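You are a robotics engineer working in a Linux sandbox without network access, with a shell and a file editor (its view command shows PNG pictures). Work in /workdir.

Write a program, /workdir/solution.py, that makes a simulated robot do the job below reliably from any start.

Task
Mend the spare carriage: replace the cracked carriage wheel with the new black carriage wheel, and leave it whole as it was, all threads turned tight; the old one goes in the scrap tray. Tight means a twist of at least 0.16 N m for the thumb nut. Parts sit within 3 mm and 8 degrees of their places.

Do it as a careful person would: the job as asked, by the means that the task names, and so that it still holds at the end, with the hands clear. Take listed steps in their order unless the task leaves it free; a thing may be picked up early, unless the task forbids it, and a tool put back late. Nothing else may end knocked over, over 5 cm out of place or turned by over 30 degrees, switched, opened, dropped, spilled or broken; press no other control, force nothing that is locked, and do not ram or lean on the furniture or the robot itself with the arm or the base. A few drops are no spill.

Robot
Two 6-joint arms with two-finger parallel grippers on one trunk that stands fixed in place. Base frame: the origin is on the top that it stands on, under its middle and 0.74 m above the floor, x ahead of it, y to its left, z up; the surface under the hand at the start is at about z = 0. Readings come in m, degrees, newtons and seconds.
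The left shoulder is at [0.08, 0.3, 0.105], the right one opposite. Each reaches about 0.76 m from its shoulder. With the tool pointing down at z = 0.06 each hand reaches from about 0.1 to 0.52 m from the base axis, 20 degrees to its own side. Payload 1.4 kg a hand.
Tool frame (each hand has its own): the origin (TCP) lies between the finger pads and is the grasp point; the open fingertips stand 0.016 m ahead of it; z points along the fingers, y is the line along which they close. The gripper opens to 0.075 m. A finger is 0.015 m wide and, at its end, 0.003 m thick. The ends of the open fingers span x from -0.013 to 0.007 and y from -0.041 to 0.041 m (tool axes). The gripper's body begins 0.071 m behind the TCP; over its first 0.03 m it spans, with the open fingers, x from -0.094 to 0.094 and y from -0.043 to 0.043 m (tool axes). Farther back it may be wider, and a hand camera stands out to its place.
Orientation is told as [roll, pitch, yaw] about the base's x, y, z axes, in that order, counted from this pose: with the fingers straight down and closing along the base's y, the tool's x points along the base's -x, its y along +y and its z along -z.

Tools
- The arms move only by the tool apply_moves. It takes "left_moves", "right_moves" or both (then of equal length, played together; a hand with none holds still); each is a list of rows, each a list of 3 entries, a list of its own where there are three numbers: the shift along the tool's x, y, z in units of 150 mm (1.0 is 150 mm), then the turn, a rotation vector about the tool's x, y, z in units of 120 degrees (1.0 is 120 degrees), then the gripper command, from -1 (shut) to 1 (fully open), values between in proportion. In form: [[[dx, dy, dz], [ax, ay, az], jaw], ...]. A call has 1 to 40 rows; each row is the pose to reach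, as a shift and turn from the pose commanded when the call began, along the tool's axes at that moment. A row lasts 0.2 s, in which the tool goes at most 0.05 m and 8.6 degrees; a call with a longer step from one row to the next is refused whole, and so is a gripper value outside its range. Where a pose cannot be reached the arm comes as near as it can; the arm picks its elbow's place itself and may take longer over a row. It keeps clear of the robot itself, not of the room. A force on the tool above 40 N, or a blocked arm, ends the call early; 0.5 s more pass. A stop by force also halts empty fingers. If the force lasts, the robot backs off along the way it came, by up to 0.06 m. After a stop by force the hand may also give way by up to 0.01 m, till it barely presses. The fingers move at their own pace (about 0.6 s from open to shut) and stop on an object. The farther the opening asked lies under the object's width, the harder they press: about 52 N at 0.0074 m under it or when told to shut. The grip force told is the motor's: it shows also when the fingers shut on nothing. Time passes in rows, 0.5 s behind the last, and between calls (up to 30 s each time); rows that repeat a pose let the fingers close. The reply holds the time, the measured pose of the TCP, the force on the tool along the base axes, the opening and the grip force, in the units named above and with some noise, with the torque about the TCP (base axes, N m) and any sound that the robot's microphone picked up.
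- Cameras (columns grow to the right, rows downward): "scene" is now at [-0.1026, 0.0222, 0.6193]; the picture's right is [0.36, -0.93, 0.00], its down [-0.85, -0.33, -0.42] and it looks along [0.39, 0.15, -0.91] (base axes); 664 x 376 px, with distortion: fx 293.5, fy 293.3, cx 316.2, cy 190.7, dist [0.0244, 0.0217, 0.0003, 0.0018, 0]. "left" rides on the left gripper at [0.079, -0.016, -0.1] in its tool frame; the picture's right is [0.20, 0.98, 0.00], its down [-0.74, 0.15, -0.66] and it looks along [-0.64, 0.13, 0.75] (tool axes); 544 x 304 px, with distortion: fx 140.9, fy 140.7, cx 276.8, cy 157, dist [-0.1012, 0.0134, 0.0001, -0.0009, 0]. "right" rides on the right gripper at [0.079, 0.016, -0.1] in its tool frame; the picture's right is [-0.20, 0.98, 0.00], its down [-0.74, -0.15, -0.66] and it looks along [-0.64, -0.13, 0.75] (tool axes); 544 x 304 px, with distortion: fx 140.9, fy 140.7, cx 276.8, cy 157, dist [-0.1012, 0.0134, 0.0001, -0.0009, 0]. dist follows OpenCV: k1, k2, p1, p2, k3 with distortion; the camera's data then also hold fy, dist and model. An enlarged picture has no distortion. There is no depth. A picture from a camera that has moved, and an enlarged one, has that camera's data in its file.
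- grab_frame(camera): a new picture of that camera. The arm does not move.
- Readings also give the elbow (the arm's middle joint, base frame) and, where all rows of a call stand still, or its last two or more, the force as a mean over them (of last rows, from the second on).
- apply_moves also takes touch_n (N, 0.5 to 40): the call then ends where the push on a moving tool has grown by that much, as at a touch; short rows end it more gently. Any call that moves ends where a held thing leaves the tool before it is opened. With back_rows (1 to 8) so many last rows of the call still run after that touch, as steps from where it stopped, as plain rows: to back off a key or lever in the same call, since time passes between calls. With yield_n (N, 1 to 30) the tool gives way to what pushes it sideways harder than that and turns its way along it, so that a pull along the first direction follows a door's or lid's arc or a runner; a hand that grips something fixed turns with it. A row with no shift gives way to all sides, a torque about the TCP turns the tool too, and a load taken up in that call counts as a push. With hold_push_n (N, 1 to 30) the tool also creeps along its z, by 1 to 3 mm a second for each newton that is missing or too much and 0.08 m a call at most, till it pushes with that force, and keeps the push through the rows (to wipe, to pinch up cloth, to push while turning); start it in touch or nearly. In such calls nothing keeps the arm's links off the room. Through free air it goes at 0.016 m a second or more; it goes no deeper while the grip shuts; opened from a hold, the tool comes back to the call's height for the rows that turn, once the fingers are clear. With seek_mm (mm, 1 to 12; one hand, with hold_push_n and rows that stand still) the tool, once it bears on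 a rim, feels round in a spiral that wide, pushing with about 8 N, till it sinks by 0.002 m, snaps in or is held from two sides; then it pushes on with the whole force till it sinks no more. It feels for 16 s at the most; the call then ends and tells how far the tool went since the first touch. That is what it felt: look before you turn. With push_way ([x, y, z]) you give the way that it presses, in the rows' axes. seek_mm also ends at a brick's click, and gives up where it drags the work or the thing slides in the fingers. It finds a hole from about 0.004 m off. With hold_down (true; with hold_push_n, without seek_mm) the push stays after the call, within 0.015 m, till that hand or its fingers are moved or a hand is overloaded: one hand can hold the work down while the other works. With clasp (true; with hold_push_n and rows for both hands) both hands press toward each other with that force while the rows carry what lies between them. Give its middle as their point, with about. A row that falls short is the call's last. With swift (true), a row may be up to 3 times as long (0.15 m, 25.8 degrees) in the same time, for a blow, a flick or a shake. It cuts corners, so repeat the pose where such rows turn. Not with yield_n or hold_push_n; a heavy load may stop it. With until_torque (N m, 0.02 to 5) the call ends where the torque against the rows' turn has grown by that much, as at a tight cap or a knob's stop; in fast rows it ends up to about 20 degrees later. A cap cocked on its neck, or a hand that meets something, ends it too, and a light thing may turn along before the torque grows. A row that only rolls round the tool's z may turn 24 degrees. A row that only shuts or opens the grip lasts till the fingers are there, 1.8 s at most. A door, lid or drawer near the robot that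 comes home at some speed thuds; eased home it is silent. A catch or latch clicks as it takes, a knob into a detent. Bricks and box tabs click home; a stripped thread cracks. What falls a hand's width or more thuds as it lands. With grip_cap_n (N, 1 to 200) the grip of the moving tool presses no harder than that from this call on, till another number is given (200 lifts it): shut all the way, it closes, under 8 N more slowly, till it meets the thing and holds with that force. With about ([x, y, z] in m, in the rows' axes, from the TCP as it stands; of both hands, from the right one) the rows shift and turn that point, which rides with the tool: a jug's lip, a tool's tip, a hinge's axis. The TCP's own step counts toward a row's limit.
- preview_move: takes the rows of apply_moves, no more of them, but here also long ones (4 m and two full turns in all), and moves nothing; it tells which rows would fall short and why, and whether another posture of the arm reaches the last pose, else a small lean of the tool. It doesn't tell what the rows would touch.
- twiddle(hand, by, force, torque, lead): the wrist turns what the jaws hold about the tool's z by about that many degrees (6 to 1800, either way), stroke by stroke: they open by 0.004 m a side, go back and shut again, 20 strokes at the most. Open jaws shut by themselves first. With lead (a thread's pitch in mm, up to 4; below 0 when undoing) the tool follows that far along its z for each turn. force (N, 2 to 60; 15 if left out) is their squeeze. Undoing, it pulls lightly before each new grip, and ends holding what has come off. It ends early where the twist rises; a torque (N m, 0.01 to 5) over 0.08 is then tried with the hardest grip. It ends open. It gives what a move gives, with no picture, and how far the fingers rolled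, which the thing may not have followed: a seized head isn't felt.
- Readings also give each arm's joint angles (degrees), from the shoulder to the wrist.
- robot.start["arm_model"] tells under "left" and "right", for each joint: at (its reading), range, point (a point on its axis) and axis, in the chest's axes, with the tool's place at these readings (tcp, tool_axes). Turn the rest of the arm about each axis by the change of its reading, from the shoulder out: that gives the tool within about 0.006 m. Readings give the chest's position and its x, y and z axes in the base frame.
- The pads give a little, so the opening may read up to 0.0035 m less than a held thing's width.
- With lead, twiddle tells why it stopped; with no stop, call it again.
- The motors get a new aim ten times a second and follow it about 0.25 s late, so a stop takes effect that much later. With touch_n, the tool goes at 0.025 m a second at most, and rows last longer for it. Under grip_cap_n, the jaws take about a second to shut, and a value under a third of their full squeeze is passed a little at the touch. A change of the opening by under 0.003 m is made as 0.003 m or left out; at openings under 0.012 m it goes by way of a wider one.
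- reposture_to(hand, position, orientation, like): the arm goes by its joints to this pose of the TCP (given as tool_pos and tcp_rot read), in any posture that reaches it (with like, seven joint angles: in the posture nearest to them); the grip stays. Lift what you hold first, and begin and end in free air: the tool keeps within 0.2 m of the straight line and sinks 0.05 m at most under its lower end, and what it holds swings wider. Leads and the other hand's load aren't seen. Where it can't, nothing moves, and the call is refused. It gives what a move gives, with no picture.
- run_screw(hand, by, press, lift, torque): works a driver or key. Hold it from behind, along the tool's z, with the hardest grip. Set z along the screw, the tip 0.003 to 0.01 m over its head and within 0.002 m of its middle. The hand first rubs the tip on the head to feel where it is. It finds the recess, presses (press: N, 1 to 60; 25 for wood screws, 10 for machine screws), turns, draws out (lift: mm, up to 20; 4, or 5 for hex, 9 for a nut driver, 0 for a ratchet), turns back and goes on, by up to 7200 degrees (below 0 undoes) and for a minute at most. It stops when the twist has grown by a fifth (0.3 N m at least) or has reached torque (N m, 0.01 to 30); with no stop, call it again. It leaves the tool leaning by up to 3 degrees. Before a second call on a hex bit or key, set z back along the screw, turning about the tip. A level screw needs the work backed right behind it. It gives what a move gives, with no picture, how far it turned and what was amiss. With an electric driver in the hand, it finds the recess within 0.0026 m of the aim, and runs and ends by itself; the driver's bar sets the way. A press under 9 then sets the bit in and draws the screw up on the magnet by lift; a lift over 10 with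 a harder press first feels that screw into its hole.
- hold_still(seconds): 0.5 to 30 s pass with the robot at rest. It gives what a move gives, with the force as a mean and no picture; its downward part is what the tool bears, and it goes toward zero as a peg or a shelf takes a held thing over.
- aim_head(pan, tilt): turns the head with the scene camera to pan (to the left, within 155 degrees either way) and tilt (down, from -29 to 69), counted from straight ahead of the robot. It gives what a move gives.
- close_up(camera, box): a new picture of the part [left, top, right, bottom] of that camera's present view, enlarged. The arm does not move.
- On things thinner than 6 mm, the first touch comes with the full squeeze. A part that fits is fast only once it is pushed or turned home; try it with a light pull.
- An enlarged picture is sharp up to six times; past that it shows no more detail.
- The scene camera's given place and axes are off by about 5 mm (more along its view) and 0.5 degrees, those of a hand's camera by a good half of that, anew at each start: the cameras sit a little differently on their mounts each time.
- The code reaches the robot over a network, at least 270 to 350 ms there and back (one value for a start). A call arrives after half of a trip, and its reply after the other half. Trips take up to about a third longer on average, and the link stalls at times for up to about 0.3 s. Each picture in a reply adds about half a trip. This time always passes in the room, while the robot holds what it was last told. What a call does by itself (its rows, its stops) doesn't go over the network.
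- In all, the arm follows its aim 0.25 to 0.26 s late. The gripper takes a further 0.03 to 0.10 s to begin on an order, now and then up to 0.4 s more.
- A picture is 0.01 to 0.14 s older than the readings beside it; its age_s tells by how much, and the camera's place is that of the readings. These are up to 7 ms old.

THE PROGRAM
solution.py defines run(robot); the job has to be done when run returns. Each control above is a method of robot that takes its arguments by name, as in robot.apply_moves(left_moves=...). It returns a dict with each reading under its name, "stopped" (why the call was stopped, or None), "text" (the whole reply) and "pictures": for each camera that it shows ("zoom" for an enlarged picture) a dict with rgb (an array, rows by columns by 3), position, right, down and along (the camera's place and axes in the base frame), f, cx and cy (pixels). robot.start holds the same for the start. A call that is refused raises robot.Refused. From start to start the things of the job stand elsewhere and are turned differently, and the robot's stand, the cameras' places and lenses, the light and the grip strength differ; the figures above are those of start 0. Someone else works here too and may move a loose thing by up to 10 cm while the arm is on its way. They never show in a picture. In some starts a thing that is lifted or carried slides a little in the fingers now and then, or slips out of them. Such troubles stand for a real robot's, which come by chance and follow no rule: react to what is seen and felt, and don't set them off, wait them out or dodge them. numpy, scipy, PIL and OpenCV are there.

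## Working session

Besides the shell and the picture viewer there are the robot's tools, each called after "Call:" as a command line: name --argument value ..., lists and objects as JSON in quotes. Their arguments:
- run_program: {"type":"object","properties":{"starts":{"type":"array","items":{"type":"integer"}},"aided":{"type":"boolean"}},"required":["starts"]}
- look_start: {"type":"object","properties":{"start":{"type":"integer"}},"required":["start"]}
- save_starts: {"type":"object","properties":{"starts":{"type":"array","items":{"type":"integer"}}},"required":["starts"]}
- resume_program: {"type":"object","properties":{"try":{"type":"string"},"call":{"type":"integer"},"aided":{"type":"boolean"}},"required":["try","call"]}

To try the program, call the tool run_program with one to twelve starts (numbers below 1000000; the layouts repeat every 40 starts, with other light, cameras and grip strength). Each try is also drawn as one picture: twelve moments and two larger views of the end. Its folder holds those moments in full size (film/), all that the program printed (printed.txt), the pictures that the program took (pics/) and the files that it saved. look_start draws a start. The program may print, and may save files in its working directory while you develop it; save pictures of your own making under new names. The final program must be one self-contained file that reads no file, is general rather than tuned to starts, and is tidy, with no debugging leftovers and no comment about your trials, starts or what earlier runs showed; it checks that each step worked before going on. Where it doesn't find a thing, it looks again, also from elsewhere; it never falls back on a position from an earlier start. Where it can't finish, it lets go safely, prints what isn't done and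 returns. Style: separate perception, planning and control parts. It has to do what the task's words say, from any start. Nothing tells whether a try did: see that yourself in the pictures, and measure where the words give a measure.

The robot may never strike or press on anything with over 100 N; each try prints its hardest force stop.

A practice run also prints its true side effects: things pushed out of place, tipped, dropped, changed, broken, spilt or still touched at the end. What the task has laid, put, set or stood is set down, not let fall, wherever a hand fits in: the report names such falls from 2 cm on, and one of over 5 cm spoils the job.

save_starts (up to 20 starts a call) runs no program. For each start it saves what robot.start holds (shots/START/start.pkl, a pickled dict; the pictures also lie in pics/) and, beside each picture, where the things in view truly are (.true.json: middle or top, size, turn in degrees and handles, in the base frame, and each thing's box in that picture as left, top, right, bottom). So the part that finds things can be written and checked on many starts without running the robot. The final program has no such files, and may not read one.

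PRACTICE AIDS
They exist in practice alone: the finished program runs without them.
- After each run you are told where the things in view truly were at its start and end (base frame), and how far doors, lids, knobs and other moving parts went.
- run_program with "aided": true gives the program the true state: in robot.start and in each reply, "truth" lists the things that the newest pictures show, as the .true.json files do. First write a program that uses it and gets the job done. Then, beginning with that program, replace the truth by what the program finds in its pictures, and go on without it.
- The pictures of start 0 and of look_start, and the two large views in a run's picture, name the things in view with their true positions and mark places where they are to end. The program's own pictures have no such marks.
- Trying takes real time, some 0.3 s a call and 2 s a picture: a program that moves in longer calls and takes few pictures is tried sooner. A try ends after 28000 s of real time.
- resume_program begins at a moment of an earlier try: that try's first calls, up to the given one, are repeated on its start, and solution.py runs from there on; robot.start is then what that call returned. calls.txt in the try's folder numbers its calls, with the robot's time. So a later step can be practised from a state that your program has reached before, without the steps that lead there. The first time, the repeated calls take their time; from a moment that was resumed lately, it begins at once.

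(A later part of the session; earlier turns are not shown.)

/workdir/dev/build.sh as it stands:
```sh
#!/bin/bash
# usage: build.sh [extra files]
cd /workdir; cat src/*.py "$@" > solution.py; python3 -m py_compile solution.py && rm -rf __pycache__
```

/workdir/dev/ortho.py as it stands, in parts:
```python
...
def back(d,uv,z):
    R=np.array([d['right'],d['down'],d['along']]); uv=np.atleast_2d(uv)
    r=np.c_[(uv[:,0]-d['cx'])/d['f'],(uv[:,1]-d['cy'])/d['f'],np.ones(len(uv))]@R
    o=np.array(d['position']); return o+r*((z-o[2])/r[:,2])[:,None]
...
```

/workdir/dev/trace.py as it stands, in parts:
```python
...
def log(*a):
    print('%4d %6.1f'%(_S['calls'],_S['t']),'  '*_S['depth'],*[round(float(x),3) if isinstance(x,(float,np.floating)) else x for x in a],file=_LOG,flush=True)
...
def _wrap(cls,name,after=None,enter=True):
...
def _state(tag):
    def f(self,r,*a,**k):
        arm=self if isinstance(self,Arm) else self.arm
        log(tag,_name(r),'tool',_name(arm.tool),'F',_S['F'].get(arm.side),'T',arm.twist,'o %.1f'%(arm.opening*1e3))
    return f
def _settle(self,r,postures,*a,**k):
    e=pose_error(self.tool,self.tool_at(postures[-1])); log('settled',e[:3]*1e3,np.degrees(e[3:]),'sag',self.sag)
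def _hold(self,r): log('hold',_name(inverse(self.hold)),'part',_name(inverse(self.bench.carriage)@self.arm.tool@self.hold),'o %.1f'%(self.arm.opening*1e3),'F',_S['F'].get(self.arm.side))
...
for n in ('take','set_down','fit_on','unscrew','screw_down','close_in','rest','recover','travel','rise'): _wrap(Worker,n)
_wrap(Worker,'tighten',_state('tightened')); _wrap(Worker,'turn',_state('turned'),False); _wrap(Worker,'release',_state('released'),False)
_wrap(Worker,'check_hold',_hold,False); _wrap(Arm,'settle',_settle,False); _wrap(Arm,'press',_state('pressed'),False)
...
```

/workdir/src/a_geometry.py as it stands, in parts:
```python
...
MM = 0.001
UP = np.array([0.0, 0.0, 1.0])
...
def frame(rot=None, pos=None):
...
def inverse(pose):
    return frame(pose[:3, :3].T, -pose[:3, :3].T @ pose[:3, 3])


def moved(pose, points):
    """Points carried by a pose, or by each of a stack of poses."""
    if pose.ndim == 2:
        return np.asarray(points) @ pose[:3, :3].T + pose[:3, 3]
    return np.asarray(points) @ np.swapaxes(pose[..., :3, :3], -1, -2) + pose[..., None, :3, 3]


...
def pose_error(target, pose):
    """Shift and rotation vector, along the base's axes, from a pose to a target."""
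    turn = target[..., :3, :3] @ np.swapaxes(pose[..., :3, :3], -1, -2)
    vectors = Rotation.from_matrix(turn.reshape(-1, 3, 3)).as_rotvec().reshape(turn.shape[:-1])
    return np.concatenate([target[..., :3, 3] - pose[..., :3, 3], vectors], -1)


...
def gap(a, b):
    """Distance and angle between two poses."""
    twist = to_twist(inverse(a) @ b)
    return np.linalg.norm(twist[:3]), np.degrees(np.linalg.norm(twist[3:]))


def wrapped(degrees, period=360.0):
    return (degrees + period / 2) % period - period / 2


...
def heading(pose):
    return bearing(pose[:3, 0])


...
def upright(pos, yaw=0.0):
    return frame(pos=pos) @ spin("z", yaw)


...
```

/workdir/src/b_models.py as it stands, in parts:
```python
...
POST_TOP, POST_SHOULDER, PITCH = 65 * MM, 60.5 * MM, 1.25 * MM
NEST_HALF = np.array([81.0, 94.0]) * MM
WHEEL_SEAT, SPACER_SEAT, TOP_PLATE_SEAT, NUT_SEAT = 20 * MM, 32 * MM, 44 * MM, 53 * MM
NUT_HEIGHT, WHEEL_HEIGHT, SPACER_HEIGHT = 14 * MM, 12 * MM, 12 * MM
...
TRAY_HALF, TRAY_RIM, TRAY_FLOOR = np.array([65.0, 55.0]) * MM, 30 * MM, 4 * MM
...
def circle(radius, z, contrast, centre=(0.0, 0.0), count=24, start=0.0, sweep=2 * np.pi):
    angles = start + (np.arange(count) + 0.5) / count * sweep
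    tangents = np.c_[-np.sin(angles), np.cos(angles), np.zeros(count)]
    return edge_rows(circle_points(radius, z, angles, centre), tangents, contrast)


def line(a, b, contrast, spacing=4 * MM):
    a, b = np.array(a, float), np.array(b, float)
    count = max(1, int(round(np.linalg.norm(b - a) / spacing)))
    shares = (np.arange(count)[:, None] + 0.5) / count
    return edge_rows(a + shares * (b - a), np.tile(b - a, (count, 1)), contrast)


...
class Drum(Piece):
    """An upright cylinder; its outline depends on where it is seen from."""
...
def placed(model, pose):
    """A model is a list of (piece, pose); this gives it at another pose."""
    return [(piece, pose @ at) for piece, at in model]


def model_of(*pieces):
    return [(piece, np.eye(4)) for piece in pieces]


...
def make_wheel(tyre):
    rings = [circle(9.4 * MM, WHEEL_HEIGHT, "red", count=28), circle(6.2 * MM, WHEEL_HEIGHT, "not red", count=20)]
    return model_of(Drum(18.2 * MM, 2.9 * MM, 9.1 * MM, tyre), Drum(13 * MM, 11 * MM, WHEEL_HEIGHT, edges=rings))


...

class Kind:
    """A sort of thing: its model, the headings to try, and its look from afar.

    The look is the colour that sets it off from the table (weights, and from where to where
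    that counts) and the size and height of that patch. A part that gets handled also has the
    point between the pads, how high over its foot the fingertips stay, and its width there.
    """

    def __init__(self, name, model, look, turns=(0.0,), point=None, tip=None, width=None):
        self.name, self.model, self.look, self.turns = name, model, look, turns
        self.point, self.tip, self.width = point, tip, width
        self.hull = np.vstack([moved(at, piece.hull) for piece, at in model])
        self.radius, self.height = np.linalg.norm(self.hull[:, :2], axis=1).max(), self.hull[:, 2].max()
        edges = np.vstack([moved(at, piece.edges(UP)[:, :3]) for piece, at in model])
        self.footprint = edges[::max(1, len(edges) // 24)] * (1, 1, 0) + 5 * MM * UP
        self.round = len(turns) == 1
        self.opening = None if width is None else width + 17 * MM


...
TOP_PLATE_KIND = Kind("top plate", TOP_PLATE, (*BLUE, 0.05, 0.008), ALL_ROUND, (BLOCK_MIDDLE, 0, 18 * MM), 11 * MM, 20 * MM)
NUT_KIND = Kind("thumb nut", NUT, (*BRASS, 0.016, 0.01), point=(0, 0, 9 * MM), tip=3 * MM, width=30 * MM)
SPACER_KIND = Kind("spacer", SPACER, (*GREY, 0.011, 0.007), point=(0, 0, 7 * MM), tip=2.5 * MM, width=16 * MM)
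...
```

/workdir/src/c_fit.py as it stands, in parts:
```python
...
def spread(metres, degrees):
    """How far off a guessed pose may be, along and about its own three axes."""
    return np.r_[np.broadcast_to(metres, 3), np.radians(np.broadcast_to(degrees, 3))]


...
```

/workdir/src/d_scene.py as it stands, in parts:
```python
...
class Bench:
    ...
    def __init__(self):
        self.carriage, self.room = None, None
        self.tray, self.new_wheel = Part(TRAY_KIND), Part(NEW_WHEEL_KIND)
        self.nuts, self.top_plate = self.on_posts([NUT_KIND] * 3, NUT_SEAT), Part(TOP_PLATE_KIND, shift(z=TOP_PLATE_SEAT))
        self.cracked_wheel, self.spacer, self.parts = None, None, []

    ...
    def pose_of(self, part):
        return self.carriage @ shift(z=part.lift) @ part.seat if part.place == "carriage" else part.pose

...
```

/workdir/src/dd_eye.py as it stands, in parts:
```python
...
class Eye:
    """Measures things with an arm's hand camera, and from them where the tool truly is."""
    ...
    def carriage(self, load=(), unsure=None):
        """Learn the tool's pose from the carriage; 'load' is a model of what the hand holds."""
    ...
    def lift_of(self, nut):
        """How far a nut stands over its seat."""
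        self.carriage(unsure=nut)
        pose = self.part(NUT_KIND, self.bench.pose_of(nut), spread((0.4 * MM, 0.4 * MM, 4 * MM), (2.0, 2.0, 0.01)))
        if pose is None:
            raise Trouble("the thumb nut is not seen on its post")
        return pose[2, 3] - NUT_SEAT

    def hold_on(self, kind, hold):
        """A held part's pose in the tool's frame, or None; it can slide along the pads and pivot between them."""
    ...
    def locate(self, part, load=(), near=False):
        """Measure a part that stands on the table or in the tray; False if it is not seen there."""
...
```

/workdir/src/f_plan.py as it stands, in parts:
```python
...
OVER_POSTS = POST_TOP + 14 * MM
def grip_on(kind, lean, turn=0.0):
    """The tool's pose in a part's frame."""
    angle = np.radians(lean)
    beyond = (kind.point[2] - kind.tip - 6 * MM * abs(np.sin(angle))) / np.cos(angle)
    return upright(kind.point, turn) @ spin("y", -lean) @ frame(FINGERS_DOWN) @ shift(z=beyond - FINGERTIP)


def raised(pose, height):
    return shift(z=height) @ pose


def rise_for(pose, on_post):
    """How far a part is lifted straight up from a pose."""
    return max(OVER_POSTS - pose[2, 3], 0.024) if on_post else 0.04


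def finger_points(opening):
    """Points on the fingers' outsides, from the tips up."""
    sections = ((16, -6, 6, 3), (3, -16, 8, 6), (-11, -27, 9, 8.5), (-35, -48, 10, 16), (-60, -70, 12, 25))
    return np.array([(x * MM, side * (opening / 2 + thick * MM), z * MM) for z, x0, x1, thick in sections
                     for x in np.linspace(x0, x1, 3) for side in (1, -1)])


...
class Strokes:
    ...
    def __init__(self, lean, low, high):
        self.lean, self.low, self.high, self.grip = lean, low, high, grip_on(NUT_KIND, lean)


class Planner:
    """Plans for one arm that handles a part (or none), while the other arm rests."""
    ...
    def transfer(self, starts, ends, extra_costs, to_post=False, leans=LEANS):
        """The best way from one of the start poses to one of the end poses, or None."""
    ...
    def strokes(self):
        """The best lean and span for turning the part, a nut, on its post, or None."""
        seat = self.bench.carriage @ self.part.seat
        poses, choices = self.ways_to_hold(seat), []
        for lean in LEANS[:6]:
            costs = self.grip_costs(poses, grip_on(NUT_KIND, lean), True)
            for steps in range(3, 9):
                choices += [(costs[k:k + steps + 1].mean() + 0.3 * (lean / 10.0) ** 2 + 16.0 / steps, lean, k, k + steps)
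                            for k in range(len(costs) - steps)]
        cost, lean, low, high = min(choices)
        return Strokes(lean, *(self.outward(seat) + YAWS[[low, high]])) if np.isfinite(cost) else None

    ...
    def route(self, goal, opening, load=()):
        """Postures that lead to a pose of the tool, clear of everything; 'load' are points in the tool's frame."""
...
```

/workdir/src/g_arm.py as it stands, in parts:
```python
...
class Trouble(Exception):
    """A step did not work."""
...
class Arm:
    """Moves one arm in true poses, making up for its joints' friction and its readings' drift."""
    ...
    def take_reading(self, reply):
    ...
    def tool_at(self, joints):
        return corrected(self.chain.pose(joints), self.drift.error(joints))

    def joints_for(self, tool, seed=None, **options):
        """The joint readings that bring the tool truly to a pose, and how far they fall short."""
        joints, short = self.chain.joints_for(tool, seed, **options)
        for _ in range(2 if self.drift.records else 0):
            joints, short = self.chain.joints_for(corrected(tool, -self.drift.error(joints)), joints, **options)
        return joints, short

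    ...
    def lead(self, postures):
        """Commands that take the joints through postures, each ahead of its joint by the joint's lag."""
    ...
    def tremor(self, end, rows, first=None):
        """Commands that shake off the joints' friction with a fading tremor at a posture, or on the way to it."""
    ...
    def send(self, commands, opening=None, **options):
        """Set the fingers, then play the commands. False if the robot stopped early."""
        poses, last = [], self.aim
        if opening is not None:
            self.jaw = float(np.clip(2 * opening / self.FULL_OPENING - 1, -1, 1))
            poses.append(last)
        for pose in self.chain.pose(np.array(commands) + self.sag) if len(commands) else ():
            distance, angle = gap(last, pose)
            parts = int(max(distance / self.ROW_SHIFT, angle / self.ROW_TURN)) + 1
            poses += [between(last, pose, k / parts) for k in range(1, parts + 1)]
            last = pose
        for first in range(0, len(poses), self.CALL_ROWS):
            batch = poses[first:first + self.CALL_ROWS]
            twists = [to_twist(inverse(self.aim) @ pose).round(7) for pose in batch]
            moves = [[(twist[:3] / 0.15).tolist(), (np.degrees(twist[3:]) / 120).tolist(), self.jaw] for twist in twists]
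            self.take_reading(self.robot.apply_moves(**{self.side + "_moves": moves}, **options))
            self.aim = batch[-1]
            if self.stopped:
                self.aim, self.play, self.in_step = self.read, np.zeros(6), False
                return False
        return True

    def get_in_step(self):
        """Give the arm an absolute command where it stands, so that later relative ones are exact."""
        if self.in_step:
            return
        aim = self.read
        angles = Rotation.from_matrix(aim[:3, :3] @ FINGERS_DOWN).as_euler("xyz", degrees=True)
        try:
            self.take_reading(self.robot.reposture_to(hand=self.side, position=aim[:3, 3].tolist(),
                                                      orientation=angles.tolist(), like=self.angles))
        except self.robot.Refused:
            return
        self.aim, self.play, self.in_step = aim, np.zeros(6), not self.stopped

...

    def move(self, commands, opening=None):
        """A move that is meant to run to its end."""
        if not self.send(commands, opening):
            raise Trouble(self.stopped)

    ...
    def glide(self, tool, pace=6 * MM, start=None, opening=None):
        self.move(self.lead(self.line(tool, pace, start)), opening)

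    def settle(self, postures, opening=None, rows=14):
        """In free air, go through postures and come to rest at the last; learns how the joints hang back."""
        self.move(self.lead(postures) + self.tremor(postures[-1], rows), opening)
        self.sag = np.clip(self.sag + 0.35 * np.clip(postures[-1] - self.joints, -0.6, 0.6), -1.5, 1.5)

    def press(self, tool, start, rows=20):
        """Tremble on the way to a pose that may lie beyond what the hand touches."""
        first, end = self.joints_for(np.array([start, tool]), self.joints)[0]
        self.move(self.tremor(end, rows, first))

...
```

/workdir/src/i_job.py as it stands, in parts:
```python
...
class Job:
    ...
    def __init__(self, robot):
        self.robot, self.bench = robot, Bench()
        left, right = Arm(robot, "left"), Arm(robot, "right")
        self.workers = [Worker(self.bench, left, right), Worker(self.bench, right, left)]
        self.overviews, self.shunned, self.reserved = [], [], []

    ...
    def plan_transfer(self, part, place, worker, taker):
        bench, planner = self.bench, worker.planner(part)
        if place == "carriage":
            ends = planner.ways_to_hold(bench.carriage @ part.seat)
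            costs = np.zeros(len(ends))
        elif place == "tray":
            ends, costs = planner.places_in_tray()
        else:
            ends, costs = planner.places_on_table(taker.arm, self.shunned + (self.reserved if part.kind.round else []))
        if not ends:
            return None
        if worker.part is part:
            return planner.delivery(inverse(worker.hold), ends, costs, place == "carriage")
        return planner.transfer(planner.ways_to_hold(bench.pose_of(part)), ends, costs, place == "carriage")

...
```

```bash
cd /workdir && cp -r src /tmp/src_before && python3 - <<'EOF'
import re
def sub(path, old, new, count=1):
    s=open(path).read()
    assert s.count(old)>=1, (path, old)
    if count==1: assert s.count(old)==1, (path, old, s.count(old))
    open(path,'w').write(s.replace(old,new))

# ---- models
sub('src/b_models.py','''    rings = [circle(9.4 * MM, WHEEL_HEIGHT, "red", count=28), circle(6.2 * MM, WHEEL_HEIGHT, "not red", count=20)]
    return model_of(Drum(18.2 * MM, 2.9 * MM, 9.1 * MM, tyre),''','''    rings = [circle(9.45 * MM, WHEEL_HEIGHT, "red", count=28), circle(6.5 * MM, WHEEL_HEIGHT, "not red", count=20)]
    return model_of(Drum(18.5 * MM, 3 * MM, 9 * MM, tyre),''')
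sub('src/b_models.py','point=(0, 0, 9 * MM), tip=3 * MM','point=(0, 0, 9 * MM), tip=4 * MM')
sub('src/b_models.py','\n\n\n\nclass Kind','\n\n\nclass Kind')

# ---- arm
p='src/g_arm.py'
sub(p,'''        poses, last = [], self.aim
        if opening is not None:
            self.jaw = float(np.clip(2 * opening / self.FULL_OPENING - 1, -1, 1))
            poses.append(last)
        for pose in self.chain.pose(np.array(commands) + self.sag) if len(commands) else ():
            distance, angle = gap(last, pose)
            parts = int(max(distance / self.ROW_SHIFT, angle / self.ROW_TURN)) + 1
''','''        if len(commands) and not self.in_step:
            if opening is not None:
                self.send([], opening)
            self.get_in_step()
        poses, last, pace = [], self.aim, 3 if options.get("swift") else 1
        if opening is not None:
            self.jaw = float(np.clip(2 * opening / self.FULL_OPENING - 1, -1, 1))
            poses.append(last)
        for pose in self.chain.pose(np.array(commands) + self.sag) if len(commands) else ():
            distance, angle = gap(last, pose)
            parts = int(max(distance / self.ROW_SHIFT, angle / self.ROW_TURN) / pace) + 1
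''')
sub(p,'''            self.take_reading(self.robot.apply_moves(**{self.side + "_moves": moves}, **options))
            self.aim = batch[-1]
            if self.stopped:
                self.aim, self.play, self.in_step = self.read, np.zeros(6), False
                return False
        return True
''','''            reply = self.robot.apply_moves(**{self.side + "_moves": moves}, **options)
            self.take_reading(reply)
            self.aim = batch[-1]
            if self.stopped or "out of reach" in reply["text"]:
                self.aim, self.play, self.in_step = self.read, np.zeros(6), False
            if self.stopped:
                return False
        return True
''')
sub(p,'''        if self.in_step:
            return
        aim = self.read
''','''        aim = self.read
''')
sub(p,'''        self.aim, self.play, self.in_step = aim, np.zeros(6), not self.stopped''','''        self.aim, self.in_step = aim, not self.stopped''')
sub(p,'''    def move(self, commands, opening=None):
        """A move that is meant to run to its end."""
        if not self.send(commands, opening):''','''    def move(self, commands, opening=None, **options):
        """A move that is meant to run to its end."""
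        if not self.send(commands, opening, **options):''')
sub(p,'''    def settle(self, postures, opening=None, rows=14):
        """In free air, go through postures and come to rest at the last; learns how the joints hang back."""
        self.move(self.lead(postures) + self.tremor(postures[-1], rows), opening)
        self.sag = np.clip(self.sag + 0.35 * np.clip(postures[-1] - self.joints, -0.6, 0.6), -1.5, 1.5)
''','''    def settle(self, tool, rows=12):
        """In free air, go to a pose and come to rest there; learns how the joints hang back."""
        postures = self.line(tool)
        self.move(self.lead(postures) + self.tremor(postures[-1], rows))
        miss = postures[-1] - self.joints
        if np.abs(miss).max() > 2.0:
            self.in_step = False
        else:
            self.sag = np.clip(self.sag + 0.35 * np.clip(miss, -0.6, 0.6), -1.5, 1.5)
''')

# ---- planner
p='src/f_plan.py'
sub(p,'''            for steps in range(3, 9):
                choices += [(costs[k:k + steps + 1].mean() + 0.3 * (lean / 10.0) ** 2 + 16.0 / steps, lean, k, k + steps)
                            for k in range(len(costs) - steps)]
''','''            for steps in (3, 4, 6, 8, 10, 12):
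                spans = np.lib.stride_tricks.sliding_window_view(costs, steps + 1)
                totals = 0.6 * spans.mean(1) + 0.4 * spans.max(1) + 0.3 * (lean / 10.0) ** 2 + 24.0 / steps
                choices += [(total, lean, k, k + steps) for k, total in enumerate(totals)]
''')
EOF
cat > src/h_worker.py <<'EOF'


# ======================================================================
# Control: handling the parts
# ======================================================================

class Worker:
    """What one arm can do at the bench. 'part' is what it holds, 'hold' that part's pose in the tool's frame."""

    FREE_LIFT, RUN_OUT = POST_SHOULDER - NUT_SEAT, 120.0
    SNUG_TWIST, TIGHT_TWIST = 0.2, 0.33
    CAREFUL_STEP, BRISK_STEP = 7.5, 15.0
    NUDGES = [(0.0, 0.0)] * 5 + [(radius * np.cos(angle), radius * np.sin(angle)) for radius in (1.2 * MM, 2.4 * MM)
                                 for angle in np.radians([0, 180, 60, 240, 120, 300])]

    def __init__(self, bench, arm, other):
        self.bench, self.arm, self.other, self.eye = bench, arm, other, Eye(bench, arm)
        self.part, self.hold = None, None

    def planner(self, part=None):
        return Planner(self.bench, self.arm, self.other, part)

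    @property
    def load(self):
        return placed(self.part.kind.model, self.arm.tool @ self.hold) if self.part else []

    # ---- moving about

    def rise(self, height, pace=5 * MM):
        self.arm.glide(raised(self.arm.tool, height), pace)

    def get_clear(self):
        """Go straight up until the fingers and what they hold are free of the posts and the table."""
        tool = self.arm.tool
        points = moved(tool, finger_points(self.arm.opening)[:6])
        if self.part is not None:
            points = np.vstack([points, moved(tool @ self.hold, self.part.kind.hull)])
        over_carriage = self.bench.parts and (np.abs(moved(inverse(self.bench.carriage), points)[:, :2]) < NEST_HALF).all(1).any()
        missing = (OVER_POSTS if over_carriage else TRAY_RIM + 10 * MM) - points[:, 2].min()
        if missing > 8 * MM:
            self.rise(missing, 5 * MM if self.part is None else 3 * MM)

    def travel(self, tool, opening=None):
        arm = self.arm
        self.get_clear()
        load = moved(self.hold, self.part.kind.hull[::3]) if self.part else ()
        postures = self.planner(self.part).route(tool, arm.opening if opening is None else opening, load)
        arm.move(arm.lead(postures), opening)

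    def rest(self):
        if np.abs(self.arm.joints - self.arm.rest).max() > 5.0:
            self.travel(self.arm.tool_at(self.arm.rest), None if self.part else Arm.FULL_OPENING)

    def recover(self):
        """Note if the held part is gone, open an empty hand, and get clear."""
        arm, part = self.arm, self.part
        if part is not None:
            arm.send([], Arm.SHUT)
            if not self.grips(part.kind):
                self.part, part.place, part.pose = None, "lost", arm.tool @ self.hold
        if self.part is None and arm.jaw == -1.0:
            arm.move([], max(arm.opening + 0.015, 0.04))
        self.get_clear()

    def look_at(self, part, near):
        """Measure where a part stands relative to the hand."""
        if part.place == "carriage":
            self.eye.carriage(unsure=part)
        elif not self.eye.locate(part, self.load, near):
            part.place = "lost"
            raise Trouble(f"the {part.kind.name} is not where it was")

    def close_in(self, part, grip, yaw):
        """Bring the open fingers round a part; a round one is thought of as having that heading."""
        def goal(height=0.0):
            pose = self.bench.pose_of(part)
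            return raised(upright(pose[:3, 3], yaw if part.kind.round else heading(pose)) @ grip, height)

        arm, on_post = self.arm, part.place == "carriage"
        height = rise_for(self.bench.pose_of(part), on_post)
        if on_post and not self.eye.knows_carriage:
            self.travel(goal(height + 0.03), part.kind.opening)
            self.look_at(part, False)
        self.travel(goal(height), part.kind.opening)
        self.look_at(part, False)
        arm.glide(goal(0.6 * height))
        for _ in range(5):
            self.look_at(part, True)
            arm.settle(goal())
            if gap(arm.tool, goal())[0] < 2 * MM:
                return
        if gap(arm.tool, goal())[0] > 4 * MM:
            raise Trouble(f"the fingers do not get round the {part.kind.name}")

    # ---- taking and putting

    def grips(self, kind):
        return -4.5 * MM < self.arm.opening - kind.width < 2 * MM

    def check_hold(self):
        """Measure how the part lies in the fingers."""
        if not self.grips(self.part.kind):
            raise Trouble(f"the {self.part.kind.name} is not held properly")
        hold = self.eye.hold_on(self.part.kind, self.hold)
        if hold is not None:
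            self.hold = hold

    def pull_free(self, part):
        """Pull lightly on a part on its post; False if the carriage comes along with it."""
        arm = self.arm
        start, read = arm.tool, arm.read[2, 3]
        for height in np.array([6.0, 10.0, 14.0]) * MM:
            arm.glide(raised(start, height), 1.5 * MM)
            self.eye.carriage(unsure=part)
            if arm.tool[2, 3] > start[2, 3] + 2.5 * MM:
                return True
            if arm.read[2, 3] > read + 5 * MM:
                break
        arm.glide(start, 1.5 * MM)
        return False

    def take(self, part, transfer):
        """Grip a part and lift it clear."""
        arm, on_post = self.arm, part.place == "carriage"
        self.close_in(part, transfer.grip, heading(transfer.start))
        arm.move([], Arm.SHUT)
        if not self.grips(part.kind):
            raise Trouble(f"the fingers did not close on the {part.kind.name}")
        pose = self.bench.pose_of(part)
        pose = upright(pose[:3, 3], heading(transfer.start if part.kind.round else pose))
        hold = self.eye.hold_on(part.kind, inverse(arm.tool) @ pose)
        if hold is None:
            hold = inverse(arm.tool) @ pose
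        if on_post and not self.pull_free(part):
            part.lift = max(part.lift - PITCH, 0.0)
            raise Trouble(f"the {part.kind.name} does not come off its post")
        self.part, self.hold, part.place = part, hold, "hand"
        arm.glide(raised(pose, rise_for(pose, on_post)) @ inverse(hold), 3 * MM if on_post else 5 * MM)

    def release(self, place):
        """Ease the press and open the fingers."""
        part, arm = self.part, self.arm
        arm.glide(arm.tool)
        pose = arm.tool @ self.hold
        arm.move([], part.kind.opening)
        self.part, part.place = None, place
        return pose

    def set_down(self, end, place):
        """Stand the held part on the table or in the tray."""
        part, arm, tray = self.part, self.arm, self.bench.tray
        self.travel(raised(end, 0.045) @ inverse(self.hold))
        self.check_hold()
        if place == "tray":
            within = inverse(tray.pose) @ end
            self.look_at(tray, False)
            end = tray.pose @ within
        aim = end @ inverse(self.hold)
        arm.glide(raised(aim, 0.03))
        arm.settle(raised(aim, 6 * MM), 8)
        arm.glide(raised(aim, -4 * MM), 1.5 * MM)
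        if (arm.tool @ self.hold)[2, 3] > end[2, 3] + 6 * MM:
            self.bench.shunned += placed(part.kind.model, end)
            raise Trouble(f"something is in the way of the {part.kind.name}")
        pose = self.release(place)
        part.pose = upright((*pose[:2, 3], end[2, 3]), heading(pose))
        self.rise(0.02)
        self.look_at(part, True)

    def fit_on(self, end):
        """Thread the held part onto its post and slide it down; a nut stops where the thread begins."""
        part, arm = self.part, self.arm
        floor = POST_SHOULDER if part.kind is NUT_KIND else end[2, 3]
        bias = np.zeros(3)

        def aim(z, nudge=(0.0, 0.0)):
            return upright((*(end[:2, 3] + bias[:2] + nudge), z), heading(end) + bias[2]) @ inverse(self.hold)

        def measure():
            self.eye.carriage(self.load)
            self.check_hold()
            return arm.tool @ self.hold

        self.travel(aim(OVER_POSTS + (0.0 if self.eye.knows_carriage else 0.03)))
        measure()
        arm.settle(aim(POST_TOP + 6 * MM))
        level = measure()[2, 3]
        for nudge in self.NUDGES:
            arm.press(aim(min(level, POST_TOP) - 8 * MM, nudge), aim(min(level, POST_TOP) + 3 * MM, nudge))
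            pose = measure()
            level = pose[2, 3]
            if floor + 2 * MM < level < POST_SHOULDER - 2.5 * MM:
                arm.glide(aim(floor + 2 * MM), 2.5 * MM)
                arm.press(aim(floor - 4 * MM), aim(floor + 2 * MM), 10)
                pose = measure()
                level = pose[2, 3]
            miss = np.r_[end[:2, 3] + nudge - pose[:2, 3], 0.0 if part.kind.round else wrapped(heading(end) - heading(pose))]
            if level < floor + 2 * MM and np.linalg.norm(end[:2, 3] - pose[:2, 3]) < 3 * MM:
                break
            bias += 0.4 * miss
        else:
            raise Trouble(f"the {part.kind.name} does not go onto its post")
        self.release("carriage")
        part.lift = floor - end[2, 3]
        self.rise(rise_for(self.bench.pose_of(part), True))
        self.eye.carriage(unsure=part)
        seat = self.bench.pose_of(part)
        pose = self.eye.part(part.kind, seat, spread((0.5 * MM, 0.5 * MM, 4 * MM), (2.0, 2.0, 0.01 if part.kind.round else 1.0)))
        if pose is None or gap(pose, seat)[0] > 3 * MM:
            part.place, part.pose = "lost", seat
            raise Trouble(f"the {part.kind.name} is not seen in its place")

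    # ---- turning the thumb nuts

    def arc(self, nut, strokes, start, end, step, climb=0.0):
        """Commands that take the hand round a nut from one heading to another, and up by 'climb'."""
        shares = np.linspace(0.0, 1.0, int(abs(end - start) / step + 0.99) + 1 + (end == start))[1:]
        foot = self.bench.pose_of(nut)[:3, 3]
        tools = [upright(foot + share * climb * UP, start + share * (end - start)) @ strokes.grip for share in shares]
        return self.arm.lead(self.arm.joints_for(np.array(tools), self.arm.joints)[0])

    def turn(self, nut, strokes, start, end, step, **options):
        """Grip the nut and turn it, following its thread. False if the twist ended that early."""
        arm = self.arm
        climb = np.clip(nut.lift + PITCH * (end - start) / 360.0, 0.0, self.FREE_LIFT) - nut.lift
        commands = self.arc(nut, strokes, start, end, step, climb + np.sign(end - start) * MM)
        whole = arm.send(commands, Arm.SHUT, swift=step > Arm.ROW_TURN, **options)
        if not self.grips(NUT_KIND) or not (whole or options):
            raise Trouble(arm.stopped or "the fingers lost the thumb nut")
        nut.lift += climb if whole else 0.0
        return whole

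    def swing_back(self, nut, strokes, end):
        """Open the fingers and take them round the nut to a heading."""
        arm = self.arm
        start = end + wrapped(heading(arm.tool @ inverse(strokes.grip)) - strokes.middle) + strokes.middle - end
        arm.move(self.arc(nut, strokes, start, end, 1.2 * self.BRISK_STEP), NUT_KIND.opening, swift=True)
        goal = upright(self.bench.pose_of(nut)[:3, 3], end) @ strokes.grip
        if gap(arm.tool, goal)[0] > 3.5 * MM:
            arm.settle(goal, 8)

    def unscrew(self, nut, strokes):
        """Turn a nut until it sits loose on the end of its post."""
        self.close_in(nut, strokes.grip, strokes.low)
        span, bias = strokes.high - strokes.low, self.eye.lift_of(nut) if nut.tight else 0.0
        nut.tight, to_go = False, 360 * (self.FREE_LIFT - nut.lift) / PITCH + self.RUN_OUT
        for count in range(1, int(14 * 360 / span)):
            if to_go < span + 2 * self.RUN_OUT:
                whole = self.turn(nut, strokes, strokes.low, strokes.high, self.CAREFUL_STEP, until_torque=self.SNUG_TWIST)
            else:
                whole = self.turn(nut, strokes, strokes.low, strokes.high, self.BRISK_STEP if count > 1 else self.CAREFUL_STEP)
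            to_go -= span if whole else 0.5 * span
            self.swing_back(nut, strokes, strokes.low)
            if count % 3 == 0 or to_go <= 0:
                nut.lift = float(np.clip(self.eye.lift_of(nut) - bias, 0.0, self.FREE_LIFT))
                if nut.lift < self.FREE_LIFT - 0.6 * PITCH:
                    to_go = 360 * (self.FREE_LIFT - nut.lift) / PITCH + self.RUN_OUT
            if to_go <= 0:
                nut.lift = self.FREE_LIFT
                return
        raise Trouble("the thumb nut does not come loose")

    def tighten(self, nut, strokes, friction):
        """Turn on in small steps until the twist, less the joints' own friction, is ample."""
        arm, yaw = self.arm, strokes.high
        arm.move([], Arm.SHUT)
        while yaw > strokes.low + 4.0 and self.grips(NUT_KIND):
            step = 4.0 if yaw == strokes.high or arm.twist - friction < 0.5 * self.TIGHT_TWIST else 2.0
            commands = self.arc(nut, strokes, yaw, yaw - step, 2.0)
            arm.move(commands + commands[-1:] * 2)
            yaw -= step
            if arm.twist - friction >= self.TIGHT_TWIST:
                return self.grips(NUT_KIND)
        return False

    def screw_down(self, nut, strokes):
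        """Turn a nut down its thread and tight; one that binds high up is backed off first."""
        self.close_in(nut, strokes.grip, strokes.high)
        span, frictions, binds = strokes.high - strokes.low, [], 0
        for count in range(1, int(16 * 360 / span)):
            brisk = count > 1 and not binds and nut.lift > 2 * PITCH
            free = self.turn(nut, strokes, strokes.high, strokes.low, self.BRISK_STEP if brisk else self.CAREFUL_STEP,
                             until_torque=self.SNUG_TWIST)
            frictions, binds = frictions + [self.arm.twist] * free, 0 if free else binds + 1
            if binds > 2 and nut.lift > 2 * PITCH:
                self.swing_back(nut, strokes, strokes.low)
                self.turn(nut, strokes, strokes.low, strokes.high, self.CAREFUL_STEP)
            self.swing_back(nut, strokes, strokes.high)
            if count % 3 == 0 or binds:
                nut.lift = float(np.clip(self.eye.lift_of(nut) - 0.5 * MM, 0.0, self.FREE_LIFT))
            if binds and nut.lift <= 2 * PITCH:
                nut.tight = self.tighten(nut, strokes, max(np.median(frictions or [0.1]), 0.0))
                if nut.tight:
                    self.arm.move([], NUT_KIND.opening)
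                    nut.lift, self.arm.in_step = 0.0, False
                    return
                self.swing_back(nut, strokes, strokes.high)
        raise Trouble("the thumb nut does not get tight")
EOF
python3 - <<'EOF'
def sub(path, old, new):
    s=open(path).read()
    assert s.count(old)==1, (path, old, s.count(old))
    open(path,'w').write(s.replace(old,new))
import os; os.chdir('/workdir')
sub('src/h_worker.py','start = end + wrapped(heading(arm.tool @ inverse(strokes.grip)) - strokes.middle) + strokes.middle - end','start = strokes.middle + wrapped(heading(arm.tool @ inverse(strokes.grip)) - strokes.middle)')
sub('src/h_worker.py','np.linspace(0.0, 1.0, int(abs(end - start) / step + 0.99) + 1 + (end == start))[1:]','np.linspace(0.0, 1.0, max(1, round(abs(end - start) / step)) + 1)[1:]')
sub('src/f_plan.py','''        self.lean, self.low, self.high, self.grip = lean, low, high, grip_on(NUT_KIND, lean)''','''        self.lean, self.low, self.high, self.middle = lean, low, high, (low + high) / 2
        self.grip = grip_on(NUT_KIND, lean)''')
sub('src/d_scene.py','''        self.carriage, self.room = None, None
''','''        self.carriage, self.room, self.shunned = None, None, []
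''')
sub('src/i_job.py','self.overviews, self.shunned, self.reserved = [], [], []','self.overviews, self.reserved = [], []')
sub('src/i_job.py','self.shunned + (self.reserved','bench.shunned + (self.reserved')
sub('dev/trace.py','''def _settle(self,r,postures,*a,**k):
    e=pose_error(self.tool,self.tool_at(postures[-1])); log(''','''def _settle(self,r,tool,*a,**k):
    e=pose_error(self.tool,tool); log(''')
sub('dev/trace.py',"_wrap(Worker,'release'","_wrap(Worker,'swing_back',_state('swung'),False); _wrap(Worker,'release'")
EOF
cat dev/t6.py | head -40
```

```text
"""offline planner test on saved starts"""
from lib import *
class R: pass
def truth_bench(s):
    st=pickle.load(open(f'../shots/{s}/start.pkl','rb'))
    T=[t for c in ('scene','left','right') for t in json.load(open(f'../shots/{s}/pics/000_{c}.true.json'))['things']]
    r=R(); r.start=st; job=Job(r); b=job.bench
    top=[t for t in T if t['name']=='top plate'][0]
    b.set_carriage(upright([*top['centre'][:2],0],top['yaw']+90)@shift(.002),0)
    w=[t for t in T if t['name'][0]=='b' and t['centre'][2]<.01]; tr=[t for t in T if t['name']=='scrap tray' and 'centre' in t]
    if w: b.new_wheel.place,b.new_wheel.pose='table',upright([*w[0]['centre'][:2],0])
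    if tr: b.tray.place,b.tray.pose='table',upright([*tr[0]['centre'][:2],0],tr[0]['yaw']+(90 if tr[0]['size'][0]<tr[0]['size'][1] else 0))
    pic=Picture(st['pictures']['scene'])
    job.overviews=[Overview(pic,pic.pose,[e for w in job.workers for e in w.arm.chain.body(w.arm.joints)])]; job.map_room()
    job.workers.sort(key=lambda worker: np.linalg.norm(b.carriage[:2, 3] - worker.arm.chain.foot))
    return job
def lean_of(g): return round(float(np.degrees(np.arctan2(g[0,2],-g[2,2]))))
if __name__=='__main__':
  for s in map(int,sys.argv[1:]):
    job=truth_bench(s); b=job.bench; t0=time.time(); out=[]
    for step,part in job.steps():
        place={'remove':'table','scrap':'tray','install':'carriage'}[step.__name__]
        txt=''
        if part.kind is NUT_KIND and place=='table':
            k=job.workers[0].planner(part).strokes(); txt='S-- ' if k is None else f'S{k.lean}/{k.high-k.low:.0f} '
        if part.place=='lost' or (place=='tray' and b.tray.place=='lost'): out.append('??'); part.place=place if place!='tray' else 'lost'; continue
        ts=[job.plan_transfer(part,place,w,job.workers[0]) for w in (job.workers if part.kind in (NEW_WHEEL_KIND,CRACKED_WHEEL_KIND) else job.workers[:1])]
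        out.append(txt+'|'.join('--' if t is None else f'{lean_of(t.grip)}:{t.cost:.1f}' for t in ts))
        ts=[t for t in ts if t]
        part.place=place
        if ts: part.pose=ts[0].end
        elif place!='carriage': part.place='lost'
    print(s,job.workers[0].arm.side,f'{time.time()-t0:.0f}s',', '.join(out),flush=True)
```

```bash
cd /workdir && dev/build.sh dev/trace.py && cd dev && python3 t6.py 0 3 7 4 2>&1 | cut -c1-300; df -h /workdir | tail -1; du -sh /workdir/runs
```

```text
0 right 2s S0/180 0:0.5, S5/180 5:0.6, S10/180 0:1.2, 10:3.0, 0:0.8, 30:3.1|5:0.1, 0:0.0|35:5.4, 0:0.0, 10:1.2, 0:0.0, 5:0.1, 0:0.6
3 right 2s S0/180 0:0.5, S10/180 0:0.9, S10/180 0:1.2, 15:2.4, 0:0.8, 30:3.9|15:0.9, 0:0.0|--, 0:0.0, 15:0.8, 0:0.0, 0:0.4, 0:0.6
7 left 2s S0/180 0:0.5, S20/120 15:1.3, S10/180 15:1.4, 15:1.7, 0:0.8, 30:3.1|--, 0:0.0|--, 0:0.0, 15:0.8, 0:0.0, 15:0.7, 15:0.7
4 left 2s S0/180 5:0.7, S5/180 0:0.9, S10/180 10:1.3, 10:2.0, 0:0.7, 15:0.7|--, 0:0.0|40:71.3, 0:0.0, 10:0.4, 5:0.1, 0:0.0, 10:0.4
/dev/vda        252G  1.9G   80G   3% /
382M	/workdir/runs
```

Call:
run_program --starts '[40,47,44,42]'

```text
start 40: the program ran to its end; ended at 1278 s after 563 calls; force stops 6, the hardest at 40 N; side effects: none; picture: runs/014_start40/film.png
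truly, at the start (base frame, m): wheel spacer middle [0.32, -0.07, 0.014], turned -90.0 degrees; wheel spacer middle [0.32, -0.07, 0.038], turned -90.0 degrees; black carriage wheel middle [0.244, -0.195, 0.006], turned 102.0 degrees; wheel spacer middle [0.396, -0.018, 0.014], turned -90.0 degrees; wheel spacer middle [0.396, -0.018, 0.038], turned -90.0 degrees; black carriage wheel middle [0.396, -0.018, 0.026], turned -90.0 degrees; black carriage wheel middle [0.396, -0.122, 0.026], turned -90.0 degrees; top plate middle [0.358, -0.07, 0.058], turned -90.0 degrees; thumb nut middle [0.32, -0.07, 0.06], turned -90.0 degrees; thumb nut middle [0.396, -0.018, 0.06], turned -90.0 degrees; thumb nut middle [0.396, -0.122, 0.06], turned -90.0 degrees; cracked carriage wheel middle [0.32, -0.07, 0.026], turned -90.0 degrees; scrap tray top [0.383, 0.191, 0.004], turned -100.0 degrees; scrap tray middle [0.383, 0.191, 0.015], turned -100.0 degrees; carriage plate middle [0.36, -0.07, 0.032], turned -90.0 degrees; work gloves middle [0.654, 0.428, 0.013], turned -80.0 degrees
truly, at the end (base frame, m): wheel spacer middle [0.321, -0.069, 0.014], turned -9.0 degrees; wheel spacer middle [0.322, -0.069, 0.038], turned 31.0 degrees; black carriage wheel middle [0.322, -0.069, 0.026], turned 115.0 degrees; wheel spacer middle [0.397, -0.017, 0.014], turned -108.0 degrees; wheel spacer middle [0.398, -0.017, 0.038], turned -108.0 degrees; black carriage wheel middle [0.397, -0.017, 0.026], turned -108.0 degrees; black carriage wheel middle [0.397, -0.121, 0.026], turned -90.0 degrees; top plate middle [0.359, -0.069, 0.058], turned -90.0 degrees; thumb nut middle [0.321, -0.069, 0.063], turned -114.0 degrees; thumb nut middle [0.17, 0.001, 0.007], turned 154.0 degrees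; thumb nut middle [0.13, -0.077, 0.007], turned 98.0 degrees; cracked carriage wheel middle [0.383, 0.19, 0.01], turned -85.0 degrees; scrap tray top [0.383, 0.191, 0.004], turned -100.0 degrees; carriage plate middle [0.361, -0.069, 0.032], turned -90.0 degrees; scrap tray middle [0.383, 0.191, 0.015], turned -100.0 degrees; leaflet middle [0.618, -0.019, 0.133], turned -103.0 degrees
Trying again: stopped in row 15 (right hand): the force on the tool passed its limit at 40 N (the readings are from after the stop); the commanded pose is now the measured one
Trying again: stopped in row 15 (right hand): the force on the tool passed its limit at 40 N (the readings are from after the stop); the commanded pose is now the measured one
Trying again: stopped in row 15 (right hand): the force on the tool passed its limit at 40 N (the readings are from after the stop); the commanded pose is now the measured one
Trying again: stopped in row 15 (right hand): the force on the tool passed its limit at 40 N (the readings are from after the stop); the commanded pose is now the measured one
Trying again: the fingers lost the thumb nut
Trying again: the fingers lost the thumb nut
Trying again: the fingers lost the thumb nut
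Trying again: the fingers lost the thumb nut
Trying again: stopped in row 36 (right hand): the force on the tool passed its limit at 40 N (the readings are from after the stop); the commanded pose is now the measured one
Trying again: the fingers lost the thumb nut
Not done: could not install the thumb nut

start 47: the program crashed; ended at 1033 s after 494 calls; force stops 0; side effects: cart top is still touched; cart nut0 is still touched; picture: runs/014_start47/film.png
truly, at the start (base frame, m): black carriage wheel middle [0.247, 0.195, 0.006], turned 36.0 degrees; wheel spacer middle [0.55, 0.202, 0.014], turned -135.0 degrees; black carriage wheel middle [0.55, 0.202, 0.026], turned -135.0 degrees; wheel spacer middle [0.477, 0.129, 0.014], turned -135.0 degrees; wheel spacer middle [0.477, 0.129, 0.038], turned -135.0 degrees; black carriage wheel middle [0.477, 0.129, 0.026], turned -135.0 degrees; top plate middle [0.486, 0.192, 0.058], turned -135.0 degrees; thumb nut middle [0.46, 0.219, 0.06], turned -135.0 degrees; thumb nut middle [0.55, 0.202, 0.06], turned -135.0 degrees; thumb nut middle [0.477, 0.129, 0.06], turned -135.0 degrees; cracked carriage wheel middle [0.46, 0.219, 0.026], turned -135.0 degrees; scrap tray top [0.638, 0.363, 0.004], turned -150.0 degrees; duct tape middle [0.339, -0.396, 0.024], turned -115.0 degrees; carriage plate middle [0.488, 0.191, 0.032], turned -135.0 degrees; scrap tray middle [0.638, 0.363, 0.015], turned -150.0 degrees; leaflet middle [0.707, 0.059, 0.133], turned -132.0 degrees
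truly, at the end (base frame, m): wheel spacer middle [0.461, 0.219, 0.014], turned -137.0 degrees; wheel spacer middle [0.462, 0.219, 0.038], turned -135.0 degrees; black carriage wheel middle [0.461, 0.219, 0.026], turned 53.0 degrees; black carriage wheel middle [0.551, 0.202, 0.026], turned -135.0 degrees; wheel spacer middle [0.478, 0.129, 0.014], turned -135.0 degrees; wheel spacer middle [0.478, 0.129, 0.038], turned -135.0 degrees; black carriage wheel middle [0.478, 0.129, 0.026], turned -135.0 degrees; top plate middle [0.488, 0.193, 0.059], turned -136.0 degrees; thumb nut middle [0.461, 0.219, 0.066], turned -152.0 degrees; thumb nut middle [0.316, 0.241, 0.007], turned -19.0 degrees; thumb nut middle [0.38, 0.378, 0.007], turned -7.0 degrees; cracked carriage wheel middle [0.624, 0.353, 0.01], turned -119.0 degrees; scrap tray top [0.636, 0.362, 0.004], turned -151.0 degrees; carriage plate middle [0.489, 0.191, 0.032], turned -135.0 degrees; duct tape middle [0.339, -0.396, 0.024], turned -115.0 degrees; scrap tray middle [0.636, 0.362, 0.015], turned -151.0 degrees
Trying again: the thumb nut is not seen on its post
Trying again: something is in the way of the cracked wheel
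Traceback (most recent call last):
  File "solution.py", line 1926, in run
    try: _run(_Spy(robot))
         ~~~~^^^^^^^^^^^^^
  File "solution.py", line 1840, in run
    job.run()
    ~~~~~~~^^
  File "solution.py", line 1823, in run
    step(part)
    ~~~~^^^^^^
  File "solution.py", line 1879, in g
    try: r=f(self,*a,**k)
           ~^^^^^^^^^^^^^
  File "solution.py", line 1804, in install
    worker.screw_down(part, strokes)
    ~~~~~~~~~~~~~~~~~^^^^^^^^^^^^^^^
  File "solution.py", line 1879, in g
    try: r=f(self,*a,**k)
           ~^^^^^^^^^^^^^
  File "solution.py", line 1634, in screw_down
    free = self.turn(nut, strokes, strokes.high, strokes.low, self.BRISK_STEP if brisk else self.CAREFUL_STEP,
  File "solution.py", line 1879, in g
    try: r=f(self,*a,**k)
           ~^^^^^^^^^^^^^
  File "solution.py", line 1579, in turn
    whole = arm.send(commands, Arm.SHUT, swift=step > Arm.ROW_TURN, **options)
  File "solution.py", line 1275, in send
    reply = self.robot.apply_moves(**{self.side + "_moves": moves}, **options)
  File "solution.py", line 1855, in call
    r=getattr(s.r,name)(**k); _S['t']=r.get('time_s',_S['t'])
Refused: row 1 steps farther than a row can; nothing moved

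start 44: the program ran to its end; ended at 51 s after 39 calls; force stops 0; side effects: none; picture: runs/014_start44/film.png
truly, at the start (base frame, m): black carriage wheel middle [0.227, 0.172, 0.006], turned -138.0 degrees; wheel spacer middle [0.444, 0.238, 0.014], turned -135.0 degrees; black carriage wheel middle [0.444, 0.238, 0.026], turned -135.0 degrees; wheel spacer middle [0.371, 0.164, 0.014], turned -135.0 degrees; wheel spacer middle [0.371, 0.164, 0.038], turned -135.0 degrees; black carriage wheel middle [0.371, 0.164, 0.026], turned -135.0 degrees; top plate middle [0.38, 0.228, 0.058], turned -135.0 degrees; thumb nut middle [0.354, 0.255, 0.06], turned -135.0 degrees; thumb nut middle [0.444, 0.238, 0.06], turned -135.0 degrees; thumb nut middle [0.371, 0.164, 0.06], turned -135.0 degrees; cracked carriage wheel middle [0.354, 0.255, 0.026], turned -135.0 degrees; scrap tray top [0.566, 0.431, 0.004], turned -131.0 degrees; carriage plate middle [0.382, 0.226, 0.032], turned -135.0 degrees; duct tape middle [0.233, -0.361, 0.024], turned -115.0 degrees; scrap tray middle [0.566, 0.431, 0.015], turned -131.0 degrees; leaflet middle [0.502, -0.023, 0.133], turned -131.0 degrees
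truly, at the end (base frame, m): wheel spacer middle [0.354, 0.255, 0.014], turned -135.0 degrees; wheel spacer middle [0.354, 0.255, 0.038], turned -135.0 degrees; black carriage wheel middle [0.227, 0.172, 0.006], turned -138.0 degrees; wheel spacer middle [0.444, 0.238, 0.014], turned -135.0 degrees; black carriage wheel middle [0.444, 0.238, 0.026], turned -135.0 degrees; wheel spacer middle [0.371, 0.164, 0.014], turned -135.0 degrees; wheel spacer middle [0.371, 0.164, 0.038], turned -135.0 degrees; black carriage wheel middle [0.371, 0.164, 0.026], turned -135.0 degrees; top plate middle [0.38, 0.228, 0.058], turned -135.0 degrees; thumb nut middle [0.354, 0.255, 0.06], turned -135.0 degrees; thumb nut middle [0.444, 0.238, 0.06], turned -135.0 degrees; thumb nut middle [0.371, 0.164, 0.06], turned -135.0 degrees; cracked carriage wheel middle [0.354, 0.255, 0.026], turned -135.0 degrees; scrap tray top [0.566, 0.431, 0.004], turned -131.0 degrees; duct tape middle [0.233, -0.361, 0.024], turned -115.0 degrees; carriage plate middle [0.382, 0.226, 0.032], turned -135.0 degrees
Not done: stopped in row 13 (right hand): the arm was blocked; the commanded pose is now the measured one

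start 42: the program ran to its end; ended at 1080 s after 491 calls; force stops 2, the hardest at 40 N; side effects: cart top is still touched; picture: runs/014_start42/film.png
truly, at the start (base frame, m): wheel spacer middle [0.346, -0.106, 0.014], turned -45.0 degrees; wheel spacer middle [0.346, -0.106, 0.038], turned -45.0 degrees; black carriage wheel middle [0.281, -0.272, 0.006], turned -120.0 degrees; wheel spacer middle [0.363, -0.016, 0.014], turned -45.0 degrees; wheel spacer middle [0.363, -0.016, 0.038], turned -45.0 degrees; black carriage wheel middle [0.363, -0.016, 0.026], turned -45.0 degrees; wheel spacer middle [0.437, -0.089, 0.014], turned -45.0 degrees; wheel spacer middle [0.437, -0.089, 0.038], turned -45.0 degrees; black carriage wheel middle [0.437, -0.089, 0.026], turned -45.0 degrees; top plate middle [0.373, -0.079, 0.058], turned -45.0 degrees; thumb nut middle [0.346, -0.106, 0.06], turned -45.0 degrees; thumb nut middle [0.363, -0.016, 0.06], turned -45.0 degrees; thumb nut middle [0.437, -0.089, 0.06], turned -45.0 degrees; cracked carriage wheel middle [0.346, -0.106, 0.026], turned -45.0 degrees; scrap tray top [0.214, 0.078, 0.004], turned -58.0 degrees; work gloves middle [0.231, 0.482, 0.013], turned -35.0 degrees
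truly, at the end (base frame, m): wheel spacer middle [0.348, -0.106, 0.014], turned -45.0 degrees; wheel spacer middle [0.348, -0.106, 0.038], turned -44.0 degrees; black carriage wheel middle [0.348, -0.106, 0.026], turned -95.0 degrees; wheel spacer middle [0.365, -0.016, 0.014], turned -45.0 degrees; wheel spacer middle [0.365, -0.016, 0.038], turned -44.0 degrees; black carriage wheel middle [0.365, -0.016, 0.026], turned -45.0 degrees; wheel spacer middle [0.439, -0.089, 0.014], turned -45.0 degrees; black carriage wheel middle [0.439, -0.089, 0.026], turned -45.0 degrees; top plate middle [0.375, -0.079, 0.058], turned -45.0 degrees; thumb nut middle [0.348, -0.106, 0.064], turned 129.0 degrees; thumb nut middle [0.172, -0.083, 0.007], turned -113.0 degrees; thumb nut middle [0.353, -0.26, 0.007], turned -59.0 degrees; cracked carriage wheel middle [0.216, 0.079, 0.01], turned -42.0 degrees; scrap tray top [0.214, 0.078, 0.004], turned -58.0 degrees; carriage plate middle [0.376, -0.078, 0.032], turned -45.0 degrees; scrap tray middle [0.214, 0.078, 0.015], turned -58.0 degrees
Trying again: stopped in row 15 (right hand): the force on the tool passed its limit at 40 N (the readings are from after the stop); the commanded pose is now the measured one
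Trying again: the fingers lost the thumb nut
Trying again: the fingers lost the thumb nut
Trying again: the fingers lost the thumb nut
Trying again: the fingers lost the thumb nut
Trying again: the fingers lost the thumb nut
Not done: stopped in row 1 (right hand): the force on the tool passed its limit at 40 N (the readings are from after the stop); the commanded pose is now the measured one
```

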